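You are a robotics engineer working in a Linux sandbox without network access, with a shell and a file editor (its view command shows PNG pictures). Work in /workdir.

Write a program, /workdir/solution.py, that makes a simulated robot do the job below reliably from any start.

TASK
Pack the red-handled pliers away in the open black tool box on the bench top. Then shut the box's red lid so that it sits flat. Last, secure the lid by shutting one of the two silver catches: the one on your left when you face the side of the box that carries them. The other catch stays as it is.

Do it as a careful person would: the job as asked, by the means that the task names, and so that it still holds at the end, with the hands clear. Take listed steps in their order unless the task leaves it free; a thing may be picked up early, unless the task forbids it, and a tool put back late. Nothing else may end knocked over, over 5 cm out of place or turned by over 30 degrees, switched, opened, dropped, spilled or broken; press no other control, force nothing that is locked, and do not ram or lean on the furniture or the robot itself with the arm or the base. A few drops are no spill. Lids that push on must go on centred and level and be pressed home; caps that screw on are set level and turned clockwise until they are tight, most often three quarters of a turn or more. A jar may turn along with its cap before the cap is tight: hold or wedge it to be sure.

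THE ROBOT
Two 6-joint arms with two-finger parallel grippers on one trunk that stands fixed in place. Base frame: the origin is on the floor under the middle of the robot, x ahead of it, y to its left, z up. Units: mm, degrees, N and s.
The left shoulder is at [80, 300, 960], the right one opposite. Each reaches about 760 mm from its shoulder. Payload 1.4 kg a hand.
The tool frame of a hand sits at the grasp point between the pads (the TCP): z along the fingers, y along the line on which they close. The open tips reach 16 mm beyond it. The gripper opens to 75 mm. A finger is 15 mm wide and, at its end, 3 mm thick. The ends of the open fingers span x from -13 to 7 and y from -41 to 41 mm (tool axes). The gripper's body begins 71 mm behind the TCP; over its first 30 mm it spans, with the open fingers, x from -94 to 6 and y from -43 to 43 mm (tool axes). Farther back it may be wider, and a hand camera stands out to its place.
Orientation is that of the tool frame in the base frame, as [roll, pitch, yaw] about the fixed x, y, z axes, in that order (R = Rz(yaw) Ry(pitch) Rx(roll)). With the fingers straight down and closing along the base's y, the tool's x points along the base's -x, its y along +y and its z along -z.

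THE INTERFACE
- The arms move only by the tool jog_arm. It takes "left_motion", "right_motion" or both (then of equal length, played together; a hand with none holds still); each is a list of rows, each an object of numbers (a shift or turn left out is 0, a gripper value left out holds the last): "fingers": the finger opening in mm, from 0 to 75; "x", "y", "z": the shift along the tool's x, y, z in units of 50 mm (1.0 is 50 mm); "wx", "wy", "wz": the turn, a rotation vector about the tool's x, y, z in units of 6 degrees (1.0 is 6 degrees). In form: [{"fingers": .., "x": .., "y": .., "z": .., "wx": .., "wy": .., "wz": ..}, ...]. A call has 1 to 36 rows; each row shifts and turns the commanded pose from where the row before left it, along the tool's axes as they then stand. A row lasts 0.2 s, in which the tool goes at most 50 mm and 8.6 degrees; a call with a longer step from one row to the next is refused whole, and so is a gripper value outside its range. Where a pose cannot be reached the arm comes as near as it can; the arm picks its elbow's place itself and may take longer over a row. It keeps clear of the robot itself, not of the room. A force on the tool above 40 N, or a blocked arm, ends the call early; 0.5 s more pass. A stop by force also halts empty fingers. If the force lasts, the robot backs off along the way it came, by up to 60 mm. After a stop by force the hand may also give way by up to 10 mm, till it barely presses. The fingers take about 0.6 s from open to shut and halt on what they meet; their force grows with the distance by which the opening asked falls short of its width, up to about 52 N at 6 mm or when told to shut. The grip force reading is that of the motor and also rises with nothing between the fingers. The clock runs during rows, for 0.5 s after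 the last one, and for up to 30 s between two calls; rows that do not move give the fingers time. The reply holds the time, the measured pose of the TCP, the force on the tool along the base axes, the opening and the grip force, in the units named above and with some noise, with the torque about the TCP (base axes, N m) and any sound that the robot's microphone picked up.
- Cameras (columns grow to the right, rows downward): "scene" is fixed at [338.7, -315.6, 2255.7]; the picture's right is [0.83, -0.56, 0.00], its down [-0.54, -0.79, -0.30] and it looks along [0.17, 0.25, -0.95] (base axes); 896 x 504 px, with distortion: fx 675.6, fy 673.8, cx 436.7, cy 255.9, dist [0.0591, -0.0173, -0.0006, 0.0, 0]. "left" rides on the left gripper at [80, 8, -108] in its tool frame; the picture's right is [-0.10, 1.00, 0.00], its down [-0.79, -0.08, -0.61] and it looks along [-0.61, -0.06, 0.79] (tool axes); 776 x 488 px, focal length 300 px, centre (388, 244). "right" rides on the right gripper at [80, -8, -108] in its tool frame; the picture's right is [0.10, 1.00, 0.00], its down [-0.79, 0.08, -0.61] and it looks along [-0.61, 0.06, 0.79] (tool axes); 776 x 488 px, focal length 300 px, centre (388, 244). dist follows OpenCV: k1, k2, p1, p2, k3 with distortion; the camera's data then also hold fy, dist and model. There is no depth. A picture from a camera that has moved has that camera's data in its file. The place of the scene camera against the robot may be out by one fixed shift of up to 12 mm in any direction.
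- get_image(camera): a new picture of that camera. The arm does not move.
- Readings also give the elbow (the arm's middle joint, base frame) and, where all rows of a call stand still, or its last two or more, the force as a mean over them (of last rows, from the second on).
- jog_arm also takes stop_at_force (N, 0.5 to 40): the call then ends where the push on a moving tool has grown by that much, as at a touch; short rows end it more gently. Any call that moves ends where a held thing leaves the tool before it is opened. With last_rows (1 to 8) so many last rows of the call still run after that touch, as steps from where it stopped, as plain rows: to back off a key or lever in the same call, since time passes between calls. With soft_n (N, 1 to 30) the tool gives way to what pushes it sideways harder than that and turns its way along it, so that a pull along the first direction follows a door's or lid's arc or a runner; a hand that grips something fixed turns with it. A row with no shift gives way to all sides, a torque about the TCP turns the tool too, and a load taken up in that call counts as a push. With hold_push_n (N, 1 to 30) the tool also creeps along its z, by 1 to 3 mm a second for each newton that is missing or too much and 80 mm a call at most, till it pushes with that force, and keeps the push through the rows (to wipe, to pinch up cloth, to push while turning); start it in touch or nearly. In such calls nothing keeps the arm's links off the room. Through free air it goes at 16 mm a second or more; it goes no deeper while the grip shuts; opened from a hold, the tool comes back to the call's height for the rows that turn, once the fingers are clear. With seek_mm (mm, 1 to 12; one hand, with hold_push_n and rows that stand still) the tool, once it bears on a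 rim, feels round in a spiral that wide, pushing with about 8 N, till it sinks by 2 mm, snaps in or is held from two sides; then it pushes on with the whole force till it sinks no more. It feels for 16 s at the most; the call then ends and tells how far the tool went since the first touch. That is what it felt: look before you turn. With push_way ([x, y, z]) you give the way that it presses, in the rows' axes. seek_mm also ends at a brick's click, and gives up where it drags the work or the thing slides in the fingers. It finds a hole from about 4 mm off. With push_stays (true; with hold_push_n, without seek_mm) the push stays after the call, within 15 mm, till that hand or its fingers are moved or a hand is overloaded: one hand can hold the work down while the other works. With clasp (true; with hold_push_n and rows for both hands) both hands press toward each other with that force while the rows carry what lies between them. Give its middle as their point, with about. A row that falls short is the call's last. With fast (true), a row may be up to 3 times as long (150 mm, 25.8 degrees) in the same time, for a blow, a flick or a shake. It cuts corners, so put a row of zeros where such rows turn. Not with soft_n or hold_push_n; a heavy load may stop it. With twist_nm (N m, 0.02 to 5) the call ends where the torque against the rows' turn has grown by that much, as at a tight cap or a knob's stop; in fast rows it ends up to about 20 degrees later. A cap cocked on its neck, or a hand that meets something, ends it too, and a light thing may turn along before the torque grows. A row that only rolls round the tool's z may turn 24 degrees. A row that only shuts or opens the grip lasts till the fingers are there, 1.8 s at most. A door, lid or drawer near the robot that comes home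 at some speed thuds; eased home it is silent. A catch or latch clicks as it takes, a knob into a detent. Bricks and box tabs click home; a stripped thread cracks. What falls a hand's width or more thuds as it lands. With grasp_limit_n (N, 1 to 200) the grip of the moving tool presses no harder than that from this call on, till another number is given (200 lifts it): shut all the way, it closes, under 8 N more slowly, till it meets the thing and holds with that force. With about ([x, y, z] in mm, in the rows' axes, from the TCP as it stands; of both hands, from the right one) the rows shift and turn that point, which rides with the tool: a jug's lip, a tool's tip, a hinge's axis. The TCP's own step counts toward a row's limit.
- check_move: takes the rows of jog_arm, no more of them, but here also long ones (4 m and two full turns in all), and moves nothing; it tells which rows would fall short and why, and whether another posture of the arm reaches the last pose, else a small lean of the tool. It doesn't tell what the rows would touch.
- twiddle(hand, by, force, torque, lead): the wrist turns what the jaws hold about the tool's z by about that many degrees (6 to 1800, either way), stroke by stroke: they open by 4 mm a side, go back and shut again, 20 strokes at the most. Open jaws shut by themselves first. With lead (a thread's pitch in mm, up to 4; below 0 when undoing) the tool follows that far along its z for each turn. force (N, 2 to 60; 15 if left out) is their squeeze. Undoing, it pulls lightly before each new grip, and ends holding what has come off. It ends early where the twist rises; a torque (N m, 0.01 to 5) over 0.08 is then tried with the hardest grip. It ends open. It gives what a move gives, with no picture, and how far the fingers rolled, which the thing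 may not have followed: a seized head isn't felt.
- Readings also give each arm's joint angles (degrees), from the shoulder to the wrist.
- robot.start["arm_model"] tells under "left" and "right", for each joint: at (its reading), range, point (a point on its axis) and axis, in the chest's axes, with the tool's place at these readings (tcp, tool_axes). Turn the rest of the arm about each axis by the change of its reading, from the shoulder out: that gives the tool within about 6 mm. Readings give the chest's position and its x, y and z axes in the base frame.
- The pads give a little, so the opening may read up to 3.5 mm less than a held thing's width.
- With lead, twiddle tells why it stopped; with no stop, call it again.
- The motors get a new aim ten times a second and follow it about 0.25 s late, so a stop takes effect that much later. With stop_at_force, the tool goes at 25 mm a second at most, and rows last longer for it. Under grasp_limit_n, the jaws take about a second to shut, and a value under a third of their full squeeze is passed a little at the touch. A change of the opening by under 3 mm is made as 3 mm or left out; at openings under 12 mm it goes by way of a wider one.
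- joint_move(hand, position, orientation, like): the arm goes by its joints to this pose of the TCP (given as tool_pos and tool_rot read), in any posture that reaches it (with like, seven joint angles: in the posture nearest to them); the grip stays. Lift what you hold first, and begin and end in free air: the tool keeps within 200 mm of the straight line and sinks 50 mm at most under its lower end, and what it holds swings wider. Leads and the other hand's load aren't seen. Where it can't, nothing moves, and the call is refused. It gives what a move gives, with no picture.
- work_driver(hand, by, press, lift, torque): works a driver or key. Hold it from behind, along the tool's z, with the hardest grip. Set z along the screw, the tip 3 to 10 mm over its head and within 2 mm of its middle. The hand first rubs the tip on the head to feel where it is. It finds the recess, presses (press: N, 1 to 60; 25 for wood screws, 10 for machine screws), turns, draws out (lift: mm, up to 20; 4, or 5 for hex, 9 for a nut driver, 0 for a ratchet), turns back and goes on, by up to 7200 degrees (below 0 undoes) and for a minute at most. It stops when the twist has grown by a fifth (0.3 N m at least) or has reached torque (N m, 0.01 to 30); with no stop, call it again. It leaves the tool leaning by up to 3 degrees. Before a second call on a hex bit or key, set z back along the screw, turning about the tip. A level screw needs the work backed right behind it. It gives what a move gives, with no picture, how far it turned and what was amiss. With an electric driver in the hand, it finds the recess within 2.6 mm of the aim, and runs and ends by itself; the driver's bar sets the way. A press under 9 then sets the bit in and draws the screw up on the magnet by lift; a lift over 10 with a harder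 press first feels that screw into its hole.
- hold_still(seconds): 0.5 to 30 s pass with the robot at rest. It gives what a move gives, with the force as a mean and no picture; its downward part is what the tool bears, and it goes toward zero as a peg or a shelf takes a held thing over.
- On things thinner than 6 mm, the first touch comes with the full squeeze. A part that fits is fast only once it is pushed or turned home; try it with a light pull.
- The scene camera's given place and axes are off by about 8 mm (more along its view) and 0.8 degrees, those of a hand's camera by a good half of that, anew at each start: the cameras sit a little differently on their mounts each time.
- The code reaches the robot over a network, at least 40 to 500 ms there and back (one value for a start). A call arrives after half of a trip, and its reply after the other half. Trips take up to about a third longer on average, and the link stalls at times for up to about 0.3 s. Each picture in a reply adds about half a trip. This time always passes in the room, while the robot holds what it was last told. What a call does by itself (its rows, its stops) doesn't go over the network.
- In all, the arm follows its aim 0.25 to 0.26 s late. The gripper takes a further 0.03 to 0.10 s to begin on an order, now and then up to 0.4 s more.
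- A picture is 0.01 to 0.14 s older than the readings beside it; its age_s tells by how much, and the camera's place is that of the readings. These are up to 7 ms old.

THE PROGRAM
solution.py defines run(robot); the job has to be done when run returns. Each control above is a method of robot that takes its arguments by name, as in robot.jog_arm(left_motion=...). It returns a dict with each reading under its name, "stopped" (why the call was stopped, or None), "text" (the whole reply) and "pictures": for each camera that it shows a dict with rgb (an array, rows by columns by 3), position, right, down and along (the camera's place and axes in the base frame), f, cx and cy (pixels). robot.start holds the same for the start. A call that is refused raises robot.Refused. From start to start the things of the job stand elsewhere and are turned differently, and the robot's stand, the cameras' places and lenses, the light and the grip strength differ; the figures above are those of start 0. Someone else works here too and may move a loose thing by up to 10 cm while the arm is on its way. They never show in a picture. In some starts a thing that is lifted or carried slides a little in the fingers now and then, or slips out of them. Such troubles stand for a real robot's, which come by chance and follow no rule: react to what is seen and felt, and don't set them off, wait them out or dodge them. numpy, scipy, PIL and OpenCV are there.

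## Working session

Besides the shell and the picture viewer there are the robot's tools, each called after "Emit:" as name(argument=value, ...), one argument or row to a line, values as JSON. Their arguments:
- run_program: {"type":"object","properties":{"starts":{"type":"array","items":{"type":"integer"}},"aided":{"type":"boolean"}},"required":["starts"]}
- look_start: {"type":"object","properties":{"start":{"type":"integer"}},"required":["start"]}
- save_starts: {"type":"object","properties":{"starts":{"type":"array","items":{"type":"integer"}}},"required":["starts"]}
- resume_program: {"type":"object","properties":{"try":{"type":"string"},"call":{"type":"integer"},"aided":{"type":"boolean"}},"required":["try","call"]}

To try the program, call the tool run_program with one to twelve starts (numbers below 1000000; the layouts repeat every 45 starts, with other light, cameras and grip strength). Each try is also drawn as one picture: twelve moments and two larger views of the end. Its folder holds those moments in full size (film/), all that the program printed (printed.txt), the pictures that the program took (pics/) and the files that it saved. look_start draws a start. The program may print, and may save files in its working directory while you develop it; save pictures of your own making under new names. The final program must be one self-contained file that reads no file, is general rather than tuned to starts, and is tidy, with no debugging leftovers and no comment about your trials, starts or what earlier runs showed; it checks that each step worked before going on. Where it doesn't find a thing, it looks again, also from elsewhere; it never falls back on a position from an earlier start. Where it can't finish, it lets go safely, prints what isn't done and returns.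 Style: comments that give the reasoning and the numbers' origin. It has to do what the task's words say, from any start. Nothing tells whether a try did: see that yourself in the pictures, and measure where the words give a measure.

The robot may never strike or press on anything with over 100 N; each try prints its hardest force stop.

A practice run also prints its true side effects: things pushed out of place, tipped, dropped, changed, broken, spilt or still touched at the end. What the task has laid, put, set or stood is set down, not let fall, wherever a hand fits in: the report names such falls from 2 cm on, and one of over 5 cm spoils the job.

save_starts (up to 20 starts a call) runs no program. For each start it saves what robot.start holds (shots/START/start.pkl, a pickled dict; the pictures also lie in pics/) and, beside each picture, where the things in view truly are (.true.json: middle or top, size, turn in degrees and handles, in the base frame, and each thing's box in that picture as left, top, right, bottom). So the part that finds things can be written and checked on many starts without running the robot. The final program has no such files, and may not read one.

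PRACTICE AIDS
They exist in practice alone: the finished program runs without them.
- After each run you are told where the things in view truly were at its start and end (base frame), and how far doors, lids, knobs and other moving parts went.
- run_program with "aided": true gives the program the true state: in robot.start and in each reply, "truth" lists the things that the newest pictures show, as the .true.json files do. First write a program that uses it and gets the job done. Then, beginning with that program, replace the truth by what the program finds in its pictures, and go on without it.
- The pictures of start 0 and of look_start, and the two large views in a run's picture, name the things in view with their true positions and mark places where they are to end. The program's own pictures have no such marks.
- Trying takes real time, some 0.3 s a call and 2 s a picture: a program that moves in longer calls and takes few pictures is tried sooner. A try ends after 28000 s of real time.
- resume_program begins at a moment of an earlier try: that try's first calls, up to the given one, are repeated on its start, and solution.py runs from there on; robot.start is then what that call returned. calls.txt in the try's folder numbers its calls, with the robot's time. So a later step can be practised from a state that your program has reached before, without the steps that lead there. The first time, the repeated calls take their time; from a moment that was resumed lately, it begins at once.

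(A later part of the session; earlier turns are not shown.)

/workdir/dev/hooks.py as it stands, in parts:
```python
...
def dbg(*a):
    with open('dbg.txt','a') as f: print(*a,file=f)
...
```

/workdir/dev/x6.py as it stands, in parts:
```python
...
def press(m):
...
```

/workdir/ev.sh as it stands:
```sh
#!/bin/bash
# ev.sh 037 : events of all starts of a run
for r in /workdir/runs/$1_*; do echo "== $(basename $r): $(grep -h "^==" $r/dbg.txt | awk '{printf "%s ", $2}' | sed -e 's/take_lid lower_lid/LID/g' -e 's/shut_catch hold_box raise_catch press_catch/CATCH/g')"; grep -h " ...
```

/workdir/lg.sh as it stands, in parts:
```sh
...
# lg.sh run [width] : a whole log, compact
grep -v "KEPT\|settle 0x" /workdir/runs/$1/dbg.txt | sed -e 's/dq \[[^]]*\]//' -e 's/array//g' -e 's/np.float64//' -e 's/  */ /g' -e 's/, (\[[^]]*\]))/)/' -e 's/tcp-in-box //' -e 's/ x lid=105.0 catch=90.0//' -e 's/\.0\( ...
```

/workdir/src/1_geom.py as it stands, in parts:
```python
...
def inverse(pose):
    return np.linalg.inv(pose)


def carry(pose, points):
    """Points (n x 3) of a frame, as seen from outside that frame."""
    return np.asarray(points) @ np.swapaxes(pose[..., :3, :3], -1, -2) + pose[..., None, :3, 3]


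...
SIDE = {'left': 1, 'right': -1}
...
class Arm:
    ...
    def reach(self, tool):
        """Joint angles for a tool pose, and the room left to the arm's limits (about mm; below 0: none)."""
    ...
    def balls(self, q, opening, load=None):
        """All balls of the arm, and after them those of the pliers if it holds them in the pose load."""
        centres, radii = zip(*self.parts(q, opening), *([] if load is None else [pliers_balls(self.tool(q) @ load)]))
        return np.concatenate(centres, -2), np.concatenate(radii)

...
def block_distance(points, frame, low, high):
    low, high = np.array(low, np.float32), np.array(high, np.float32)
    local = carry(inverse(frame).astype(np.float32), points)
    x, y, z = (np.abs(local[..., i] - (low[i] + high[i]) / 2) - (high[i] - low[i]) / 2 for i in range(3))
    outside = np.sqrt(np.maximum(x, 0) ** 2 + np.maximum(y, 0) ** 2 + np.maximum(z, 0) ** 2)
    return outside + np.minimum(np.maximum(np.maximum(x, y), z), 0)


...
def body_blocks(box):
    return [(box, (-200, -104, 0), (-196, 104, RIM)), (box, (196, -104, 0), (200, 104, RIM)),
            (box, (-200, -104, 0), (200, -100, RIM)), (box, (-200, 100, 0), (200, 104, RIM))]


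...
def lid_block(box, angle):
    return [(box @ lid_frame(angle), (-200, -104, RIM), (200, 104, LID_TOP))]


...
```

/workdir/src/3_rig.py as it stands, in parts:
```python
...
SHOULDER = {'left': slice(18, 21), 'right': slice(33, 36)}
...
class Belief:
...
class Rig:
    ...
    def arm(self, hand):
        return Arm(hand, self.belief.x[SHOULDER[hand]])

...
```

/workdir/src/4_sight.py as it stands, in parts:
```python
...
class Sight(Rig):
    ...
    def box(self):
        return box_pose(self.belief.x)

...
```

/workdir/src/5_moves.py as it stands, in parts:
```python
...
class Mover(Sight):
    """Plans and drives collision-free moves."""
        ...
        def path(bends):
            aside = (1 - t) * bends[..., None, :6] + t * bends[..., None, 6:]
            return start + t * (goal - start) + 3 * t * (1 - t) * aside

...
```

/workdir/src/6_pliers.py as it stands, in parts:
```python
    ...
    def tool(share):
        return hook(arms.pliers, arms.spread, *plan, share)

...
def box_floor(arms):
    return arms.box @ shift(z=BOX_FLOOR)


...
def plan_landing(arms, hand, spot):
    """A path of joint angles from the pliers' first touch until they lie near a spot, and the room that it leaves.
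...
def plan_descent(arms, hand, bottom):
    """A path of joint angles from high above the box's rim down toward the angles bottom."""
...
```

Emit:
run_program(
  starts=[76,211,301,37,66,67,70,64],
  aided=true,
)

```text
start 76: the program ran to its end; ended at 421 s after 179 calls; force stops 0; side effects: none; picture: runs/070_start76/film.png
truly, at the start (base frame, mm): pliers middle [588.0, -278.0, 868.0], turned 142.0 degrees; tool box top [702.0, 121.0, 863.0], turned 33.0 degrees; tool box lid middle [607.0, 269.0, 1078.0], turned to 105.0 degrees (shut 0.0, open 105.0); tool box left catch middle [685.0, -60.0, 939.0], turned to 90.0 degrees (shut 0.0, open 90.0); oily hose clamp middle [680.0, -426.0, 866.0], turned 0.0 degrees; rubber mallet middle [650.0, 500.0, 889.0], turned -80.0 degrees; oily hose clamp middle [680.0, -556.0, 866.0], turned 0.0 degrees; tool box middle [702.0, 121.0, 921.0], turned 33.0 degrees
truly, at the end (base frame, mm): tool box lid middle [702.0, 115.0, 1026.0], turned to -0.0 degrees (shut 0.0, open 105.0); tool box left catch middle [671.0, -44.0, 986.0], turned to 0.0 degrees (shut 0.0, open 90.0); rubber mallet middle [650.0, 500.0, 889.0], turned -80.0 degrees; oily hose clamp middle [680.0, -426.0, 866.0], turned 0.0 degrees
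truly, parts that move: tool box lid turns from 0 (shut) to 105 (open) degrees: 105 at the start, -0 to 105 on the way, -0 at the end; tool box left catch turns from 0 (shut) to 90 (open) degrees: 90 at the start, -0 to 90 on the way, 0 at the end; ultrasonic bath timer knob turns from 0 (shut) to 270 (open) degrees: 0 at the start, 0 to 0 on the way, 0 at the end; tool box right catch turns from 0 (shut) to 90 (open) degrees: 90 at the start, 90 to 90 on the way, 90 at the end

start 211: the program ran to its end; ended at 310 s after 137 calls; force stops 0; side effects: none; picture: runs/070_start211/film.png
truly, at the start (base frame, mm): pliers middle [588.0, -278.0, 868.0], turned 142.0 degrees; tool box top [702.0, 121.0, 863.0], turned 33.0 degrees; tool box lid middle [607.0, 269.0, 1078.0], turned to 105.0 degrees (shut 0.0, open 105.0); tool box left catch middle [685.0, -60.0, 939.0], turned to 90.0 degrees (shut 0.0, open 90.0); oily hose clamp middle [680.0, -426.0, 866.0], turned 0.0 degrees; rubber mallet middle [650.0, 500.0, 889.0], turned -80.0 degrees; oily hose clamp middle [680.0, -556.0, 866.0], turned 0.0 degrees; tool box middle [702.0, 121.0, 921.0], turned 33.0 degrees
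truly, at the end (base frame, mm): tool box lid middle [699.0, 113.0, 1026.0], turned to -0.0 degrees (shut 0.0, open 105.0); tool box left catch middle [668.0, -45.0, 986.0], turned to 0.0 degrees (shut 0.0, open 90.0); rubber mallet middle [650.0, 500.0, 889.0], turned -80.0 degrees; oily hose clamp middle [680.0, -426.0, 866.0], turned 0.0 degrees
truly, parts that move: tool box lid turns from 0 (shut) to 105 (open) degrees: 105 at the start, -0 to 105 on the way, -0 at the end; tool box left catch turns from 0 (shut) to 90 (open) degrees: 90 at the start, -0 to 90 on the way, 0 at the end; ultrasonic bath timer knob turns from 0 (shut) to 270 (open) degrees: 0 at the start, 0 to 0 on the way, 0 at the end; tool box right catch turns from 0 (shut) to 90 (open) degrees: 90 at the start, 90 to 90 on the way, 90 at the end

start 301: the program did not end by itself; ended at 601 s after 247 calls; force stops 0; side effects: pliers is still touched; pliers/arm is still touched; picture: runs/070_start301/film.png
truly, at the start (base frame, mm): pliers middle [588.0, -278.0, 868.0], turned 142.0 degrees; tool box top [702.0, 121.0, 863.0], turned 33.0 degrees; tool box lid middle [607.0, 269.0, 1078.0], turned to 105.0 degrees (shut 0.0, open 105.0); tool box left catch middle [685.0, -60.0, 939.0], turned to 90.0 degrees (shut 0.0, open 90.0); oily hose clamp middle [680.0, -426.0, 866.0], turned 0.0 degrees; rubber mallet middle [650.0, 500.0, 889.0], turned -80.0 degrees; oily hose clamp middle [680.0, -556.0, 866.0], turned 0.0 degrees; tool box middle [702.0, 121.0, 921.0], turned 33.0 degrees
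truly, at the end (base frame, mm): pliers middle [551.0, -100.0, 1113.0], turned -92.0 degrees; tool box top [702.0, 121.0, 863.0], turned 33.0 degrees; tool box lid middle [607.0, 269.0, 1078.0], turned to 105.0 degrees (shut 0.0, open 105.0); tool box left catch middle [685.0, -60.0, 939.0], turned to 90.0 degrees (shut 0.0, open 90.0); tool box middle [702.0, 121.0, 921.0], turned 33.0 degrees; tool box right catch middle [874.0, 62.0, 939.0], turned to 90.0 degrees (shut 0.0, open 90.0); rubber mallet middle [650.0, 500.0, 889.0], turned -80.0 degrees
truly, parts that move: tool box lid turns from 0 (shut) to 105 (open) degrees: 105 at the start, 105 to 105 on the way, 105 at the end; tool box left catch turns from 0 (shut) to 90 (open) degrees: 90 at the start, 90 to 90 on the way, 90 at the end; ultrasonic bath timer knob turns from 0 (shut) to 270 (open) degrees: 0 at the start, 0 to 0 on the way, 0 at the end; tool box right catch turns from 0 (shut) to 90 (open) degrees: 90 at the start, 90 to 90 on the way, 90 at the end
WATCHDOG

start 37: the program ran to its end; ended at 289 s after 126 calls; force stops 0; side effects: none; picture: runs/070_start37/film.png
truly, at the start (base frame, mm): pliers middle [586.0, -267.0, 868.0], turned 111.0 degrees; tool box top [756.0, 46.0, 863.0], turned 10.0 degrees; tool box lid middle [726.0, 219.0, 1078.0], turned to 105.0 degrees (shut 0.0, open 105.0); tool box left catch middle [670.0, -114.0, 939.0], turned to 90.0 degrees (shut 0.0, open 90.0); rubber mallet middle [650.0, 450.0, 889.0], turned -80.0 degrees; oily hose clamp middle [680.0, -476.0, 866.0], turned 0.0 degrees; oily hose clamp middle [680.0, -606.0, 866.0], turned 0.0 degrees; tool box middle [756.0, 46.0, 921.0], turned 10.0 degrees
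truly, at the end (base frame, mm): tool box lid middle [757.0, 41.0, 1026.0], turned to -0.0 degrees (shut 0.0, open 105.0); tool box left catch middle [667.0, -93.0, 986.0], turned to 0.0 degrees (shut 0.0, open 90.0); rubber mallet middle [650.0, 450.0, 889.0], turned -80.0 degrees
truly, parts that move: tool box lid turns from 0 (shut) to 105 (open) degrees: 105 at the start, -0 to 105 on the way, -0 at the end; tool box left catch turns from 0 (shut) to 90 (open) degrees: 90 at the start, -0 to 90 on the way, 0 at the end; tool box right catch turns from 0 (shut) to 90 (open) degrees: 90 at the start, 90 to 90 on the way, 90 at the end

start 66: the program ran to its end; ended at 369 s after 132 calls; force stops 0; side effects: none; picture: runs/070_start66/film.png
truly, at the start (base frame, mm): pliers middle [693.0, -345.0, 868.0], turned -146.0 degrees; tool box top [680.0, 99.0, 863.0], turned 21.0 degrees; tool box lid middle [617.0, 263.0, 1078.0], turned to 105.0 degrees (shut 0.0, open 105.0); tool box left catch middle [626.0, -74.0, 939.0], turned to 90.0 degrees (shut 0.0, open 90.0); oily hose clamp middle [680.0, -476.0, 866.0], turned 0.0 degrees; rubber mallet middle [650.0, 450.0, 889.0], turned -80.0 degrees; oily hose clamp middle [680.0, -606.0, 866.0], turned 0.0 degrees; tool box middle [680.0, 99.0, 921.0], turned 21.0 degrees
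truly, at the end (base frame, mm): tool box lid middle [682.0, 95.0, 1026.0], turned to -0.0 degrees (shut 0.0, open 105.0); tool box left catch middle [620.0, -54.0, 986.0], turned to 0.0 degrees (shut 0.0, open 90.0); rubber mallet middle [650.0, 450.0, 889.0], turned -80.0 degrees
truly, parts that move: tool box lid turns from 0 (shut) to 105 (open) degrees: 105 at the start, -0 to 105 on the way, -0 at the end; tool box left catch turns from 0 (shut) to 90 (open) degrees: 90 at the start, -0 to 90 on the way, 0 at the end; tool box right catch turns from 0 (shut) to 90 (open) degrees: 90 at the start, 90 to 90 on the way, 90 at the end; ultrasonic bath timer knob turns from 0 (shut) to 270 (open) degrees: 0 at the start, 0 to 0 on the way, 0 at the end; ultrasonic bath power button slides from 0 (shut) to 2 (open) mm: -0 at the start, -0 to -0 on the way, -0 at the end

start 67: the program ran to its end; ended at 326 s after 137 calls; force stops 0; side effects: none; picture: runs/070_start67/film.png
truly, at the start (base frame, mm): pliers middle [670.0, -185.0, 868.0], turned -127.0 degrees; tool box top [707.0, 194.0, 863.0], turned 18.0 degrees; tool box lid middle [654.0, 361.0, 1078.0], turned to 105.0 degrees (shut 0.0, open 105.0); tool box left catch middle [643.0, 24.0, 939.0], turned to 90.0 degrees (shut 0.0, open 90.0); oily hose clamp middle [680.0, -376.0, 866.0], turned 0.0 degrees; oily hose clamp middle [680.0, -506.0, 866.0], turned 0.0 degrees; rubber mallet middle [650.0, 550.0, 889.0], turned -80.0 degrees; tool box middle [707.0, 194.0, 921.0], turned 18.0 degrees
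truly, at the end (base frame, mm): tool box lid middle [708.0, 190.0, 1026.0], turned to -0.0 degrees (shut 0.0, open 105.0); tool box left catch middle [636.0, 46.0, 986.0], turned to 0.0 degrees (shut 0.0, open 90.0); rubber mallet middle [650.0, 550.0, 889.0], turned -80.0 degrees; oily hose clamp middle [680.0, -376.0, 866.0], turned 0.0 degrees
truly, parts that move: tool box lid turns from 0 (shut) to 105 (open) degrees: 105 at the start, -0 to 105 on the way, -0 at the end; tool box left catch turns from 0 (shut) to 90 (open) degrees: 90 at the start, -0 to 90 on the way, 0 at the end; tool box right catch turns from 0 (shut) to 90 (open) degrees: 90 at the start, 90 to 90 on the way, 90 at the end; ultrasonic bath timer knob turns from 0 (shut) to 270 (open) degrees: 0 at the start, 0 to 0 on the way, 0 at the end

start 70: the program ran to its end; ended at 460 s after 167 calls; force stops 0; side effects: none; picture: runs/070_start70/film.png
truly, at the start (base frame, mm): pliers middle [584.0, -216.0, 868.0], turned 120.0 degrees; tool box top [701.0, 96.0, 863.0], turned 21.0 degrees; tool box lid middle [639.0, 260.0, 1078.0], turned to 105.0 degrees (shut 0.0, open 105.0); tool box left catch middle [646.0, -77.0, 939.0], turned to 90.0 degrees (shut 0.0, open 90.0); rubber mallet middle [600.0, 500.0, 889.0], turned -80.0 degrees; oily hose clamp middle [630.0, -426.0, 866.0], turned 0.0 degrees; oily hose clamp middle [630.0, -556.0, 866.0], turned 0.0 degrees; tool box middle [701.0, 96.0, 921.0], turned 21.0 degrees
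truly, at the end (base frame, mm): tool box lid middle [703.0, 92.0, 1026.0], turned to -0.0 degrees (shut 0.0, open 105.0); tool box left catch middle [639.0, -57.0, 986.0], turned to 0.0 degrees (shut 0.0, open 90.0); rubber mallet middle [600.0, 500.0, 889.0], turned -80.0 degrees; oily hose clamp middle [630.0, -426.0, 866.0], turned 0.0 degrees; oily hose clamp middle [630.0, -556.0, 866.0], turned 0.0 degrees
truly, parts that move: tool box lid turns from 0 (shut) to 105 (open) degrees: 105 at the start, -0 to 105 on the way, -0 at the end; tool box left catch turns from 0 (shut) to 90 (open) degrees: 90 at the start, -0 to 90 on the way, 0 at the end; tool box right catch turns from 0 (shut) to 90 (open) degrees: 90 at the start, 90 to 90 on the way, 90 at the end
trouble: the catch did not click home

start 64: the program ran to its end; ended at 357 s after 146 calls; force stops 0; side effects: none; picture: runs/070_start64/film.png
truly, at the start (base frame, mm): pliers middle [759.0, -187.0, 868.0], turned 122.0 degrees; tool box top [682.0, 131.0, 863.0], turned 22.0 degrees; tool box lid middle [617.0, 294.0, 1078.0], turned to 105.0 degrees (shut 0.0, open 105.0); tool box left catch middle [630.0, -43.0, 939.0], turned to 90.0 degrees (shut 0.0, open 90.0); oily hose clamp middle [630.0, -376.0, 866.0], turned 0.0 degrees; oily hose clamp middle [630.0, -506.0, 866.0], turned 0.0 degrees; rubber mallet middle [600.0, 550.0, 889.0], turned -80.0 degrees; tool box middle [682.0, 131.0, 921.0], turned 22.0 degrees
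truly, at the end (base frame, mm): tool box lid middle [684.0, 127.0, 1026.0], turned to -0.0 degrees (shut 0.0, open 105.0); tool box left catch middle [622.0, -22.0, 986.0], turned to 0.0 degrees (shut 0.0, open 90.0); rubber mallet middle [600.0, 550.0, 889.0], turned -80.0 degrees; oily hose clamp middle [630.0, -376.0, 866.0], turned 0.0 degrees; oily hose clamp middle [630.0, -506.0, 866.0], turned 0.0 degrees; greasy bearing middle [550.0, -650.0, 866.0], turned 0.0 degrees
truly, parts that move: tool box lid turns from 0 (shut) to 105 (open) degrees: 105 at the start, -0 to 105 on the way, -0 at the end; tool box left catch turns from 0 (shut) to 90 (open) degrees: 90 at the start, -0 to 90 on the way, 0 at the end; tool box right catch turns from 0 (shut) to 90 (open) degrees: 90 at the start, 90 to 90 on the way, 90 at the end; ultrasonic bath timer knob turns from 0 (shut) to 270 (open) degrees: 0 at the start, 0 to 0 on the way, 0 at the end; ultrasonic bath power button slides from 0 (shut) to 2 (open) mm: -0 at the start, -0 to -0 on the way, -0 at the end
```

```bash
cd /workdir && ./ev.sh 070 150 6; cat > press.sh <<'E'
#!/bin/bash
# press.sh run : z errors of the run-ups at the catch
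for r in /workdir/runs/$1_*; do echo $(basename $r) $(awk '/== press_catch/{f=1} f&&/ r to /{print}  /squeeze|TROUBLE/{if(f)exit}' $r/dbg.txt | sed -e 's/.*err \[ *[-0-9.]* *[-0-9.]* *\([-0-9.]*\) *\] dq.*/\1/' | tr '\n' ' ') $(grep -m1 "== press_catch" $r/dbg.txt | cut -d' ' -f4-) squeezes $(grep -c squeeze $r/dbg.txt); done
E
chmod +x press.sh; ./press.sh 070
```

```text
== 070_start211: pick_up lay_down pick_up lay_down LID CATCH 
   #75 ['right']  stopped in row 4 (right hand): the arm was blocked (hand on something outside) ['the right wrist leant on something, up to 15 N']
   #76 ['right']  None ['the right wrist leant on something, up to 4 N']
   #77 ['right']  None ['the right wrist leant on something, up to 9 N']
   #78 ['right']  None ['the right wrist leant on something, up to 7 N']
   #127 ['left', 'right']  stopped in row 7 (right hand): the arm was blocked ['heard: click']
 #83 pliers True (70, 92) tries 16 [652.4  73.7 247.2] 0 [([640.0, 80.0, 872.0], -112.0)]
== 070_start301: pick_up lay_down lay_down pick_up lay_down lay_down pick_up lay_down lay_down pick_up lay_down lay_down pick_up lay_down lay_down pick_up lay_down 
 #238 pliers True (60, 76) tries 9 [ 577.3 -219.9  226.1] 0 [([570.0, -206.0, 868.0], -133.0)]
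== 070_start37: pick_up hand_over lay_down LID CATCH 
   #116 ['left', 'right']  stopped in row 7 (right hand): the arm was blocked ['heard: click']
 #71 pliers True (74, 92) tries 8 [758.5  67.3 225.3] 0 [([760.0, 58.0, 872.0], -135.0)]
== 070_start64: nudge pick_up pick_up hand_over lay_down LID CATCH 
   #47 ['right']  stopped in row 11 (right hand): the held thing left the tool []
 #100 pliers True (62, 92) tries 16 [620.6 114.2 174.2] 0 [([621.0, 121.0, 872.0], 175.0)]
== 070_start66: pick_up hand_over hand_over lay_down LID CATCH 
   #126 ['left']  stopped in row 5 (left hand): the held thing left the tool []
 #78 pliers True (73, 92) tries 16 [624.4  98.6 168.8] 0 [([615.0, 93.0, 872.0], 169.0)]
== 070_start67: pick_up nudge pick_up hand_over lay_down LID CATCH 
   #131 ['left']  stopped in row 3 (left hand): the held thing left the tool []
 #87 pliers True (58, 92) tries 16 [733.6 189.8   3.6] 0 [([726.0, 180.0, 872.0], 5.0)]
== 070_start70: pick_up nudge pick_up hand_over lay_down LID CATCH CATCH 
   #126 ['left', 'right']  stopped in row 1 (left hand): the held thing left the tool []
TROUBLE g the catch did not click home
   #159 ['right']  stopped in row 3 (left hand): the held thing left the tool []
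 #87 pliers True (65, 92) tries 16 [634.3  90.6 171.4] 0 [([639.0, 87.0, 872.0], 173.0)]
== 070_start76: pick_up lay_down lay_down pick_up lay_down pick_up lay_down LID CATCH 
   #86 ['right']  stopped in row 5 (right hand): the held thing left the tool []
   #117 ['right']  None ['the right wrist leant on something, up to 10 N']
   #118 ['right']  None ['the right wrist leant on something, up to 15 N']
   #119 ['right']  None ['the right wrist leant on something, up to 14 N']
   #121 ['right']  None ['the right wrist leant on something, up to 5 N']
 #124 pliers True (72, 92) tries 16 [638.4  95.1 171.7] 0 [([630.0, 107.0, 872.0], 173.0)]
070_start211 -9.8 -10.3 -0.6 -9.8 -1.4 [16. 70.2 89.7 30.7 93.5] squeezes 3
070_start301 squeezes 0
070_start37 -10.3 -10.9 2. -6. 3. -6.9 -0.5 [44.6 73.1 72.5 61.8 94.1] squeezes 3
070_start64 -8.2 -9.2 2.9 -7.1 0. [45.1 73.1 73.4 59.9 95. ] squeezes 1
070_start66 -10.9 -11.3 2.1 -8.4 -0.4 [46.4 73.5 69.9 55.5 95. ] squeezes 2
070_start67 -9.3 -10.5 -3.8 -6.4 0.1 [36.4 70.8 85.9 53.7 93.8] squeezes 1
070_start70 -2.3 -7.9 2.4 -7.8 -0.6 [46.3 73.5 70.2 54.1 95. ] squeezes 4
070_start76 -10.2 -10.4 0.6 -18.6 -6.7 -25.6 -13.3 -27.5 -6. [16.8 70.3 90. 28.7 92.6] squeezes 2
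```

```bash
cd /workdir && grep -E "^==|plan_landing|truth|see_swing|see_load|TROUBLE|STOP" runs/070_start301/dbg.txt | cut -c1-150 | sed -e 's/ x lid=105.0 catch=90.0//' | head -90
```

```text
== pick_up #24 [-46. 180.  32.   0.]
 #33 truth pliers@[581, -276, 894]/143.0/2 ol box@[702, 121, 921]/33.0/0
   plan_landing right -6.1 points 1 steep 14 tilt [58, 58]
== lay_down #33 right 
   plan_landing right -6.1 points 1 steep 14 tilt [58, 58]
 #35 see_swing right False best 15 65 as is 12 63 moved [ 0.  0.  0.  0.  0. -0.]
 #45 see_swing right False best 8 57 as is 16 64 moved [ 0.  0.  0.  0.  0. -0.]
 #46 truth pliers@[547, -19, 1136]/-87.0/48 ol box@[702, 121, 921]/33.0/0
== lay_down #46 right 
   plan_landing right 24.1 points 1 steep 0 tilt [32, 32]
 #48 see_swing right False best 40 65 as is 40 64 moved [ 0.  0.  0.  0.  0. -0.]
 #63 truth pliers@[564, -206, 868]/-152.0/1 ol box@[702, 121, 921]/33.0/0
== pick_up #65 [-46. 180.  32.   0.]
 #74 truth pliers@[557, -209, 899]/-150.0/1 ol box@[702, 121, 921]/33.0/0
   plan_landing right -5.8 points 1 steep 11 tilt [56, 56]
== lay_down #74 right 
   plan_landing right -5.8 points 1 steep 11 tilt [56, 56]
 #76 see_swing right False best 18 63 as is 21 63 moved [ 0.  0.  0.  0.  0. -0.]
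 #85 see_swing right False best 14 67 as is 14 64 moved [ 0.  0.  0.  0.  0. -0.]
 #86 truth pliers@[547, -104, 1123]/-94.0/39 ol box@[702, 121, 921]/33.0/0
== lay_down #86 right 
   plan_landing right 24.1 points 1 steep 0 tilt [32, 32]
 #88 see_swing right False best 42 65 as is 47 65 moved [ 0.  0.  0.  0.  0. -0.]
 #102 truth pliers@[571, -220, 868]/-134.0/1 ol box@[702, 121, 921]/33.0/0
== pick_up #104 [-46. 180.  32.   0.]
 #117 truth pliers@[566, -226, 898]/-135.0/2 ol box@[702, 121, 921]/33.0/0
   plan_landing right -5.5 points 1 steep 12 tilt [57, 57]
== lay_down #117 right 
   plan_landing right -5.5 points 1 steep 12 tilt [57, 57]
 #119 see_swing right False best 11 70 as is 3 64 moved [ 0.  0.  0.  0.  0. -0.]
 #129 see_swing right False best 5 47 as is 1 64 moved [ 0.  0.  0.  0.  0. -0.]
 #130 truth pliers@[541, -29, 1109]/-96.0/44 ol box@[702, 121, 921]/33.0/0
== lay_down #130 right 
   plan_landing right 24.1 points 1 steep 0 tilt [32, 32]
 #132 see_swing right False best 12 63 as is 26 65 moved [ 0.  0.  0.  0.  0. -0.]
 #146 truth pliers@[567, -203, 868]/-133.0/1 ol box@[702, 121, 921]/33.0/0
== pick_up #148 [-46. 180.  32.   0.]
 #158 truth pliers@[563, -207, 895]/-132.0/1 ol box@[702, 121, 921]/33.0/0
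   plan_landing right -5.8 points 1 steep 12 tilt [57, 57]
== lay_down #158 right 
   plan_landing right -5.8 points 1 steep 12 tilt [57, 57]
 #160 see_swing right False best 11 66 as is 15 65 moved [ 0.  0.  0.  0.  0. -0.]
 #171 see_swing right False best 16 64 as is 1 63 moved [ 0.  0.  0.  0.  0. -0.]
 #172 truth pliers@[549, -97, 1139]/-100.0/38 ol box@[702, 121, 921]/33.0/0
== lay_down #172 right 
   plan_landing right 24.1 points 1 steep 0 tilt [32, 32]
 #174 see_swing right False best 20 72 as is 13 64 moved [ 0.  0.  0.  0.  0. -0.]
 #188 truth pliers@[568, -200, 868]/-132.0/1 ol box@[702, 121, 921]/33.0/0
== pick_up #190 [-46. 180.  32.   0.]
 #203 truth pliers@[562, -204, 900]/-132.0/1 ol box@[702, 121, 921]/33.0/0
   plan_landing right -5.7 points 1 steep 13 tilt [57, 57]
== lay_down #203 right 
   plan_landing right -5.7 points 1 steep 13 tilt [57, 57]
 #205 see_swing right False best 11 66 as is 14 64 moved [ 0.  0.  0.  0.  0. -0.]
 #215 see_swing right False best 11 67 as is 10 59 moved [ 0.  0.  0.  0.  0. -0.]
 #216 truth pliers@[543, -100, 1124]/-89.0/39 ol box@[702, 121, 921]/33.0/0
== lay_down #216 right 
   plan_landing right 24.1 points 1 steep 0 tilt [32, 32]
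 #218 see_swing right False best 46 63 as is 45 63 moved [ 0.  0.  0.  0.  0. -0.]
 #233 truth pliers@[570, -206, 868]/-133.0/1 ol box@[702, 121, 921]/33.0/0
== pick_up #235 [-46. 180.  32.   0.]
 #244 truth pliers@[565, -209, 896]/-134.0/1 ol box@[702, 121, 921]/33.0/0
   plan_landing right -5.7 points 1 steep 12 tilt [57, 57]
== lay_down #244 right 
   plan_landing right -5.7 points 1 steep 12 tilt [57, 57]
 #246 see_swing right False best 13 82 as is 22 65 moved [ 0.  0.  0.  0.  0. -0.]
```

```bash
cd /workdir && sed -n '/== lay_down #33/,/== lay_down #46/p;/== lay_down #74/,/== lay_down #86/p' runs/070_start301/dbg.txt | cut -c1-175; sed -n '/== lay_down/,/== pick_up/p' runs/070_start76/dbg.txt | head -24 | cut -c1-175; sed -n '/== lay_down/,/== pick_up/p' runs/070_start211/dbg.txt | head -22 | cut -c1-175
```

```text
== lay_down #33 right 
   plan_landing right -6.1 points 1 steep 14 tilt [58, 58]
   #34 t=100 r to [ 542.5   10.3 1153.4] err [ 0.8  2.6 -4.2] dq [ 0.2  0.3  0.6 -0.8 -0.1  0.1] F [6.1, 2.9, 1.1] w 54.2 
 #35 see_swing right False best 15 65 as is 12 63 moved [ 0.  0.  0.  0.  0. -0.]
 #36 look right True (41, 65, array([ 0.5, -0.2,  0.8,  0.4, -0.2, -0.2,  0. ])) tries 1 box [704.6 116.8  32.7] tcp-in-box moved [-0.1  0.7 -2.4] [-0.1  0.1 -0.2 -2.3  0.7  1
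   #37 t=104 r to [ 542.6   10.1 1153.4] err [ 1.2  1.3 -6.8] dq [ 0.   0.4  0.6 -0.5  0.   0.2] F [0.7, 0.7, -2.4] w 54.2 
   #38 settle 1x err [-1.2  0.   3.4]
   #39 t=108 r to [ 573.2   26.5 1116.2] err [-3.1 -1.8  6.1] dq [ 0.1 -1.   0.5  0.2  0.3 -0.1] F [-6.0, -3.0, -4.9] w 54.2 
   #40 t=111 r to [ 600.    40.8 1073.7] err [-1.8 -1.8  8.1] dq [-0.1 -1.1  0.7 -0.3 -0.   0.1] F [-6.4, -2.9, -4.6] w 54.2 
   #41 t=113 r to [ 622.4   52.4 1026.5] err [-2.6  0.4  8.5] dq [ 0.2 -1.5  1.5 -0.9  0.1  0.4] F [-6.6, -3.3, -2.9] w 54.2 
   #42 t=116 r to [639.6  61.2 975.4] err [ 5.2  0.6 49.9] dq [ 0.  -1.8 -3.5 -0.2  0.8 -0.5] F [-2.1, -0.2, 3.0] w 54.2 
   #43 grip right (0,) {} -> 54.2 59.9
   #44 t=123 r to [ 542.6   10.1 1153.4] err [0.3 1.7 0.8] dq [-0.   0.1 -0.1 -0.4 -0.4  0.5] F [6.2, 1.8, 0.9] w 54.2 
 #45 see_swing right False best 8 57 as is 16 64 moved [ 0.  0.  0.  0.  0. -0.]
 #46 truth pliers@[547, -19, 1136]/-87.0/48 x lid=105.0 catch=90.0 ol box@[702, 121, 921]/33.0/0
  KEPT 46
== lay_down #46 right 
== lay_down #74 right 
   plan_landing right -5.8 points 1 steep 11 tilt [56, 56]
   #75 t=198 r to [ 551.3  -77.1 1145.5] err [-0.6  1.7 -3.8] dq [ 0.1  0.3  0.1  0.2 -0.3  0. ] F [-0.2, -0.1, -4.2] w 54.2 
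 #76 see_swing right False best 18 63 as is 21 63 moved [ 0.  0.  0.  0.  0. -0.]
 #77 look right True (44, 80, array([ 0.9,  0.5,  0.2,  0.2,  0.4, -0.2,  0. ])) tries 1 box [705.6 113.6  32.4] tcp-in-box moved [-1.5 -1.1 -0.6] [-0.2 -0.  -0.2 -2.1  0.7  1
   #78 t=202 r to [ 551.1  -76.9 1145.5] err [0.6 1.  1.1] dq [ 0.1  0.1 -0.1 -0.3 -0.   0.2] F [-8.0, -4.2, -9.5] w 54.2 
   #78 settle 0x err [0.6 1.  1.1]
   #79 t=205 r to [ 585.3  -51.3 1109.7] err [-2.6  0.3  1.7] dq [ 0.2 -0.7  0.9 -0.2  0.2  0.1] F [-5.7, -2.7, -4.6] w 54.2 
   #80 t=207 r to [ 614.1  -25.8 1068. ] err [-1.9  1.1  2.7] dq [ 0.1 -0.3  0.1  0.1 -0.2  0.3] F [-5.6, -2.7, -4.1] w 54.2 
   #81 t=210 r to [ 636.9   -1.2 1021.2] err [-1.7 -0.2  1.9] dq [ 0.1 -0.9  1.3 -0.5  0.1  0.2] F [-1.9, -0.6, -1.3] w 54.2 
   #82 t=212 r to [653.1  21.8 970.1] err [ 8.  -2.4 46.3] dq [-0.3 -2.7 -1.  -2.1  0.8 -0.2] F [-0.5, -1.4, 5.0] w 54.2 
   #83 grip right (0,) {} -> 54.2 60.2
   #84 t=219 r to [ 551.1  -76.9 1145.5] err [ 0.1  1.7 -3.5] dq [ 0.1  0.4 -0.   0.1 -0.1  0.1] F [3.7, 0.9, -0.4] w 54.2 
 #85 see_swing right False best 14 67 as is 14 64 moved [ 0.  0.  0.  0.  0. -0.]
 #86 truth pliers@[547, -104, 1123]/-94.0/39 x lid=105.0 catch=90.0 ol box@[702, 121, 921]/33.0/0
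  KEPT 86
== lay_down #86 right 
== lay_down #40 right 
   plan_landing right -5.8 points 1 steep 11 tilt [60, 60]
   #41 t=110 r to [ 547.5    8.6 1141.5] err [-0.7 -0.2 -8.9] dq [-0.1 -0.1  1.6 -0.4 -0.3  0.1] F [6.2, 3.1, 0.3] w 54.1 
 #42 see_swing right False best 9 77 as is 8 59 moved [ 0.  0.  0. -0. -0.  0.]
 #43 look right True (61, 69, array([ 0.8,  0.3,  1.2,  0.2, -0.4, -0.1,  0. ])) tries 1 box [707.5 122.9  33. ] tcp-in-box moved [-0.3 -0.9 -2.8] [ 0.4  0.1 -0.  -2.4  1.2  0
   #44 t=113 r to [ 547.     8.7 1141.5] err [ 0.  -0.5 -3.1] dq [-0.1 -0.2  1.  -0.5 -0.2  0.1] F [1.6, 1.5, -2.5] w 54.1 
   #44 settle 0x err [ 0.  -0.5 -3.1]
   #45 t=116 r to [ 579.5   26.5 1104. ] err [-3.  -1.4 -0.4] dq [-0.  -0.9  1.4 -0.2 -0.2 -0. ] F [-6.7, -3.8, -5.5] w 54.1 
   #46 t=118 r to [ 607.9   42.4 1061.9] err [-3.  -1.1  1.4] dq [-0.  -0.8  0.9  0.2 -0.2 -0.3] F [-7.5, -4.9, -4.2] w 54.1 
   #47 t=120 r to [ 631.7   55.8 1015.8] err [-1.4  0.1  5.2] dq [ 0.  -1.4  2.  -1.4 -0.1  0.2] F [-8.0, -4.5, -4.1] w 54.1 
   #48 t=122 r to [650.6  66.6 966.4] err [ 6.5 -2.8 41.4] dq [ 0.  -3.1  0.5 -2.3  1.8 -0.7] F [0.3, 0.1, 2.9] w 53.9 
   #49 t=124 r to [664.1  74.5 914.4] err [ 9.2 -0.4 50.6] dq [-0.1 -2.6 -1.9 -0.9  0.9 -1.9] F [1.6, -0.4, 6.2] w 53.9 
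   #50 t=128 r to [667.3  76.4 897.5] err [12.3 -1.5 71.3] dq [-0.1 -5.8  1.7 -3.9  1.9 -1.8] F [1.2, 0.2, 8.6] w 53.9 
   #51 t=130 r to [679.6  74.9 968.8] err [-0.6 -1.4 -3. ] dq [ 0.  -0.3  0.9  0.2  0.1 -1.7] F [-1.2, -1.2, 3.3] w 53.9 ('push', [0.0, 0.0, -4.0])
   #52 grip right (0, 2) {} -> 54.6 5.9
   #53 t=134 r to [667.3  76.4 897.5] err [14.8 -4.9 64.5] dq [-0.1 -4.9  1.1 -3.2  3.1 -3.3] F [-1.5, -0.4, 10.8] w 54.6 ('push', [0.0, 0.0, -3.0])
   #54 grip right (0,) {} -> 53.9 55.9
   #55 t=142 r to [ 547.     8.7 1141.5] err [ 0.8 -1.3 -5.5] dq [-0.1 -0.8  2.7 -1.9  0.1  0.1] F [5.1, 3.5, 0.5] w 53.9 
 #56 see_swing right False best 8 60 as is 3 62 moved [ 0.  0.  0. -0. -0.  0.]
 #57 truth pliers@[527, -24, 1135]/-110.0/38 x lid=105.0 catch=90.0 ol box@[702, 122, 921]/33.0/0
  KEPT 57
== lay_down #57 right 
   plan_landing right 24.1 points 1 steep 0 tilt [38, 38]
   #58 t=150 r to [ 674.1 -241.6 1008.8] err [-2.2 -1.4 -0.7] dq [-0.1 -0.7  1.5 -1.   0.1 -0.2] F [-0.7, -0.3, 0.1] w 53.9 
== lay_down #35 right 
   plan_landing right 24.1 points 1 steep 0 tilt [38, 38]
   #36 t=98 r to [ 574.8 -233.1  983.9] err [-1.6 -1.5 -0.2] dq [-0.2 -0.  -0.1  0.6 -0.1  0.1] F [-1.7, 0.8, -0.6] w 52.6 
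 #37 see_swing right False best 27 71 as is 27 72 moved [ 0.  0.  0. -0. -0.  0.]
 #38 look right True (72, 105, array([-0.2, -0.4, -0.3, -0.2,  0.1, -0.1,  0. ])) tries 1 box [701.7 118.9  32.8] tcp-in-box moved [0.9 0.6 0.2] [ 0.2 -0.3 -0.2 -1.9  0.9  1.1
   #39 t=102 r to [ 574.5 -233.1  983.9] err [ 0.8 -0.7 -0.3] dq [-0.1  0.1 -0.1 -0.1  0.1  0.1] F [2.0, 0.1, -1.2] w 52.6 
   #39 settle 0x err [ 0.8 -0.7 -0.3]
   #40 t=103 r to [ 577.6 -225.9  963.1] err [ 0.  -0.6  2.1] dq [ 0.  -0.2 -0.   0.   0.3 -0. ] F [-0.4, 0.3, 0.4] w 52.6 
   #41 t=105 r to [ 579.4 -218.8  942.2] err [-0.2 -1.5  2.6] dq [-0.2 -0.3 -0.1  0.2 -0.1  0. ] F [0.1, -0.3, -0.5] w 52.6 
   #42 t=106 r to [ 579.9 -211.9  921.4] err [-0.1 -0.7  2.8] dq [-0.  -0.5  0.3 -0.2  0.1  0. ] F [1.5, -0.1, 0.8] w 52.6 
   #43 t=108 r to [ 579.  -205.1  900.7] err [-0.8 -0.5  2.8] dq [-0.1 -0.6  0.5 -0.2 -0.2  0.1] F [0.0, -0.7, -0.5] w 52.6 
   #44 t=110 r to [ 576.9 -198.6  880.1] err [ 0.1 -0.2  2.4] dq [-0.  -0.3 -0.1  0.2  0.1  0.1] F [0.4, -0.3, 0.1] w 52.6 
   #45 t=111 r to [ 575.9 -196.6  873.6] err [-0.1 -1.   5.4] dq [-0.  -0.7 -0.   0.4  0.2  0.1] F [0.4, -0.4, 1.6] w 52.6 
   #46 t=113 r to [ 575.8 -197.5  879. ] err [-0.2 -0.4 -1.1] dq [ 0.1  0.1  0.1 -0.1  0.3 -0. ] F [-0.2, 1.3, 4.6] w 52.6 ('push', [0.0, 0.0, -4.0])
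   #47 grip right (0, 2) {} -> 53.3 6.2
   #48 t=116 r to [ 575.9 -196.6  873.6] err [-0.9 -0.7  4. ] dq [ 0.1 -0.6  0.1  0.4  0.5  0.1] F [-5.7, -1.9, 2.6] w 53.3 ('push', [0.0, 0.0, -3.0])
   #49 grip right (70.6,) {} -> 70.4 0.6
   #50 t=122 r to [ 574.5 -233.1  983.9] err [ 0.6  0.8 -5.2] dq [ 0.   1.1 -0.9  0.8 -0.2 -0.1] F [-0.1, 0.8, -2.3] w 70.4 
 #51 truth pliers@[558, -190, 868]/-171.0/1 x lid=105.0 catch=90.0 ol box@[702, 121, 921]/33.0/0
   #52 t=126 r to [ 509.3 -247.8  993.5] err [ 0.   0.1 -3.3] dq [-0.   0.6 -0.3  0.4 -0.1  0.3] F [4.5, 1.0, 0.9] w 70.4 
 #53 look right True (29, 29, array([-0.4,  0.2, -0.6,  0. ,  0.4, -0.1,  0. ])) tries 1 box [701.8 118.9  32.8] tcp-in-box moved [ 0.4 -0.3  0.4] [ 0.2 -0.4 -0.2 -2.1  1.   1
 #53 pliers True (74, 78) tries 9 [ 560.1 -203.  -171.4] 0 [([558.0, -190.0, 868.0], -171.0)]
```

```bash
cd /workdir && cat > dev/t100.py <<'E'
exec(open('/workdir/dev/base.py').read())
import re,pickle
NAMES=np.array(['finger']*30+['rail']*9+['motor']*4+['camera']*4+['wrist']*4+['forearm']*6+['pliers']*16)
def near(m,h,q,lim=14):
    cc,r=m.balls(h,q);out=[]
    for name,b in list(zip(('near','far','front','back'),body_blocks(m.box)))+[('lid',lid_block(m.box,105)[0])]:
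        dd=block_distance(cc.astype(np.float32),*b)-r
        for part in dict.fromkeys(NAMES):
            v=dd[NAMES==part].min()
            if v<lim: out.append('%s-%s %.0f'%(part,name,v))
    T=inverse(m.box)@m.arm(h).tool(q)
    return 'tcp %s cam %s reach %.0f '%(T[:3,3].round(),carry(T,[(86,8*SIDE[h],-116)])[0].round(),m.arm(h).reach(m.box@T)[1])+' '.join(out)
def state(run,st):
    d,x,c,_=pickle.load(open(f'/workdir/runs/{run}/state_{st}.pkl','rb'))
    m=Mover.__new__(Mover);m.__dict__.update(d);m.belief=Belief(x,c);return m
if __name__=='__main__':
  for run,st in (('070_start301',33),('070_start301',74),('070_start76',40),('069_start166',33)):
    m=state(run,st);h='right';landing,room=plan_landing(m,h,box_floor(m));path=np.vstack([plan_descent(m,h,landing[0]),landing])
    print(run,'room',room,m.belief.x[SHOULDER[h]],path[-1].round(1),'top',path[0].round(1))
    for k in (0,4,5,6,7,8,9,10,11): print('  ',k,near(m,h,path[k]))
E
python3 dev/t100.py
```

```text
070_start301 room -6.092356379432499 [-16.5  -1.3   0.1] [ 29.5  74.8  21.9  27.4  70.5 -56.8] top [ 29.7  26.6  58.6  30.   69.1 -60.7]
   0 tcp [-194.   -2.  293.] cam [-288. -113.  296.] reach 146 
   4 tcp [-129.   -7.  214.] cam [-224. -116.  220.] reach 65 
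   5 tcp [-116.   -9.  191.] cam [-212. -117.  198.] reach 50 
   6 tcp [-104.  -10.  166.] cam [-200. -117.  175.] reach 36 pliers-front 2
   7 tcp [-94. -11. 141.] cam [-190. -118.  151.] reach 24 camera-near 14 camera-front 13 pliers-front -1
   8 tcp [-85. -12. 115.] cam [-182. -118.  126.] reach 13 camera-near 2 camera-front -3 pliers-front -2
   9 tcp [-78. -13.  89.] cam [-175. -119.  100.] reach 5 camera-near 8 camera-front -3 pliers-front -2
   10 tcp [-72. -13.  61.] cam [-170. -119.   74.] reach -2 motor-near 11 camera-near 12 camera-front -3 pliers-front -3
   11 tcp [-69. -14.  44.] cam [-167. -119.   57.] reach -5 motor-near -3 camera-front -3 pliers-front -3
070_start301 room -5.821380943848613 [-12.4  -2.6   0.9] [ 28.8  75.1  21.5  29.3  74.  -57.3] top [ 21.3  25.8  53.6  45.6  68.  -60.8]
   0 tcp [-232.  -78.  285.] cam [-337. -177.  302.] reach 114 
   4 tcp [-152.  -69.  208.] cam [-256. -168.  226.] reach 50 
   5 tcp [-135.  -65.  185.] cam [-239. -164.  203.] reach 38 
   6 tcp [-119.  -60.  161.] cam [-223. -159.  180.] reach 27 pliers-front 10
   7 tcp [-106.  -55.  136.] cam [-209. -154.  155.] reach 17 pliers-front 1
   8 tcp [-93. -49. 110.] cam [-197. -149.  130.] reach 9 rail-near 10 pliers-front -5
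   9 tcp [-83. -43.  83.] cam [-186. -143.  103.] reach 3 camera-near 13 camera-front 1 pliers-front -7
   10 tcp [-74. -37.  56.] cam [-177. -136.   76.] reach -3 motor-near 10 camera-front -1 pliers-front -7
   11 tcp [-70. -33.  38.] cam [-173. -132.   59.] reach -5 motor-near -3 camera-front -3 pliers-front -3
070_start76 room -5.751575698895704 [-7.2  2.4  0.8] [ 29.8  76.2  21.9  24.1  71.5 -54. ] top [ 29.   31.7  47.5  43.   67.8 -58.9]
   0 tcp [-197.   -9.  282.] cam [-291. -118.  291.] reach 79 
   4 tcp [-127.  -13.  202.] cam [-225. -120.  211.] reach 36 
   5 tcp [-113.  -14.  179.] cam [-211. -120.  189.] reach 27 
   6 tcp [-100.  -15.  156.] cam [-199. -120.  165.] reach 19 pliers-front 1
   7 tcp [-89. -16. 131.] cam [-188. -120.  141.] reach 12 camera-near 7 camera-front 6 pliers-front -2
   8 tcp [-78. -16. 106.] cam [-179. -120.  115.] reach 6 camera-near 6 camera-front -2 pliers-front -2
   9 tcp [-70. -17.  81.] cam [-171. -120.   90.] reach 1 camera-near 12 camera-front -4 pliers-front -2
   10 tcp [-63. -17.  54.] cam [-165. -119.   63.] reach -3 motor-near 6 camera-front -3 pliers-front -2
   11 tcp [-59. -17.  37.] cam [-161. -119.   46.] reach -5 motor-near -3 camera-front -3 pliers-front -3
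069_start166 room -2.669654308445729 [-12.5  -1.3   0.5] [ 32.   75.2  24.3  20.4 101.   44.4] top [ 31.7  54.4  34.5  13.9 108.7  51.2]
   0 tcp [-69. -31. 238.] cam [-168.   67.  199.] reach 24 
   4 tcp [-56. -22. 163.] cam [-166.   68.  136.] reach 12 
   5 tcp [-54. -20. 145.] cam [-166.   69.  120.] reach 10 camera-near 12 camera-back 13
   6 tcp [-53. -18. 126.] cam [-167.   69.  104.] reach 8 camera-near 11 camera-back 13
   7 tcp [-53. -15. 107.] cam [-169.   69.   88.] reach 5 camera-near 9 camera-back 13
   8 tcp [-53. -13.  88.] cam [-170.   69.   73.] reach 3 camera-near 8 camera-back 13
   9 tcp [-53. -11.  69.] cam [-173.   70.   57.] reach 1 camera-near 5 finger-front 12 camera-back 12
   10 tcp [-54.  -9.  51.] cam [-175.   70.   42.] reach -0 motor-near 6 camera-near 3 finger-front 13 rail-front 14 camera-back 12
   11 tcp [-55.  -7.  39.] cam [-177.   70.   32.] reach -1 motor-near 1 camera-near 1 finger-front 14 camera-back 12
```

```bash
cd /workdir && cat src/4_sight.py | sed -n '1,400p' | grep -n "box_blocks" -A6 | head -30; for r in runs/070_* runs/069_start121; do echo $r $(stat -c %y $r/v001_scene.jpg | cut -c12-19) $(stat -c %y $r/dbg.txt | cut -c12-19) $(stat -c %y $r/film.png | cut -c12-19); done; uptime
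```

```text
32:    def box_blocks(self):
33-        return (body_blocks(self.box) + lid_block(self.box, self.lid) + lid_fittings(self.box, self.lid)
34-                + catch_block(self.box, LEFT_CATCH) + catch_block(self.box, RIGHT_CATCH))
35-
36-    def look(self, camera):
37-        """Take a picture, and bring the belief up to date by the box's outline in it."""
38-        view = self.picture(camera)
--
87:                                       self.box_blocks(), lambda d, points: spread_out(points, spread + 5 * d[..., 6]))
88-        match.spread = max(0.0, spread + 5 * match.d[6])
89-        match.good = match.found >= 35 and match.share > 0.62
90-        return match, belief
91-
92-    def pliers_guesses(self, view, height, inside):
93-        """Places and spreads to try, from each red patch that may be a handle."""
--
144:        for frame, low, high in self.box_blocks() + solid_box(self.box):
145-            seen &= ~behind(eye, points, frame, np.subtract(low, 15), np.add(high, 15))
146-        self.clutter.flat[seen] = sample(sharp[None], 0, pixels[seen].round())
147-        self.clutter.flat[length(points[:, None] - pliers_balls(self.pliers, self.spread)[0]).min(1) < 22] = False
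148-
149-    def free_room(self, points):
150-        """How far these points are, over the bench, from anything on that map. Hollows under 80 mm count as full."""
runs/070_start211 23:53:12 00:05:48 00:00:00
runs/070_start301 23:53:08 00:18:05 00:00:00
runs/070_start37 23:52:37 00:04:13 00:00:00
runs/070_start64 23:53:13 00:07:08 00:00:00
runs/070_start66 23:52:38 00:07:32 00:00:00
runs/070_start67 23:52:36 00:05:57 00:00:00
runs/070_start70 23:53:10 00:11:03 00:00:00
runs/070_start76 23:52:37 00:09:53 00:00:00
runs/069_start121 23:23:04 23:46:35 00:00:00
 01:16:17 up 1 day, 38 min,  0 users,  load average: 0.06, 0.03, 0.00
```

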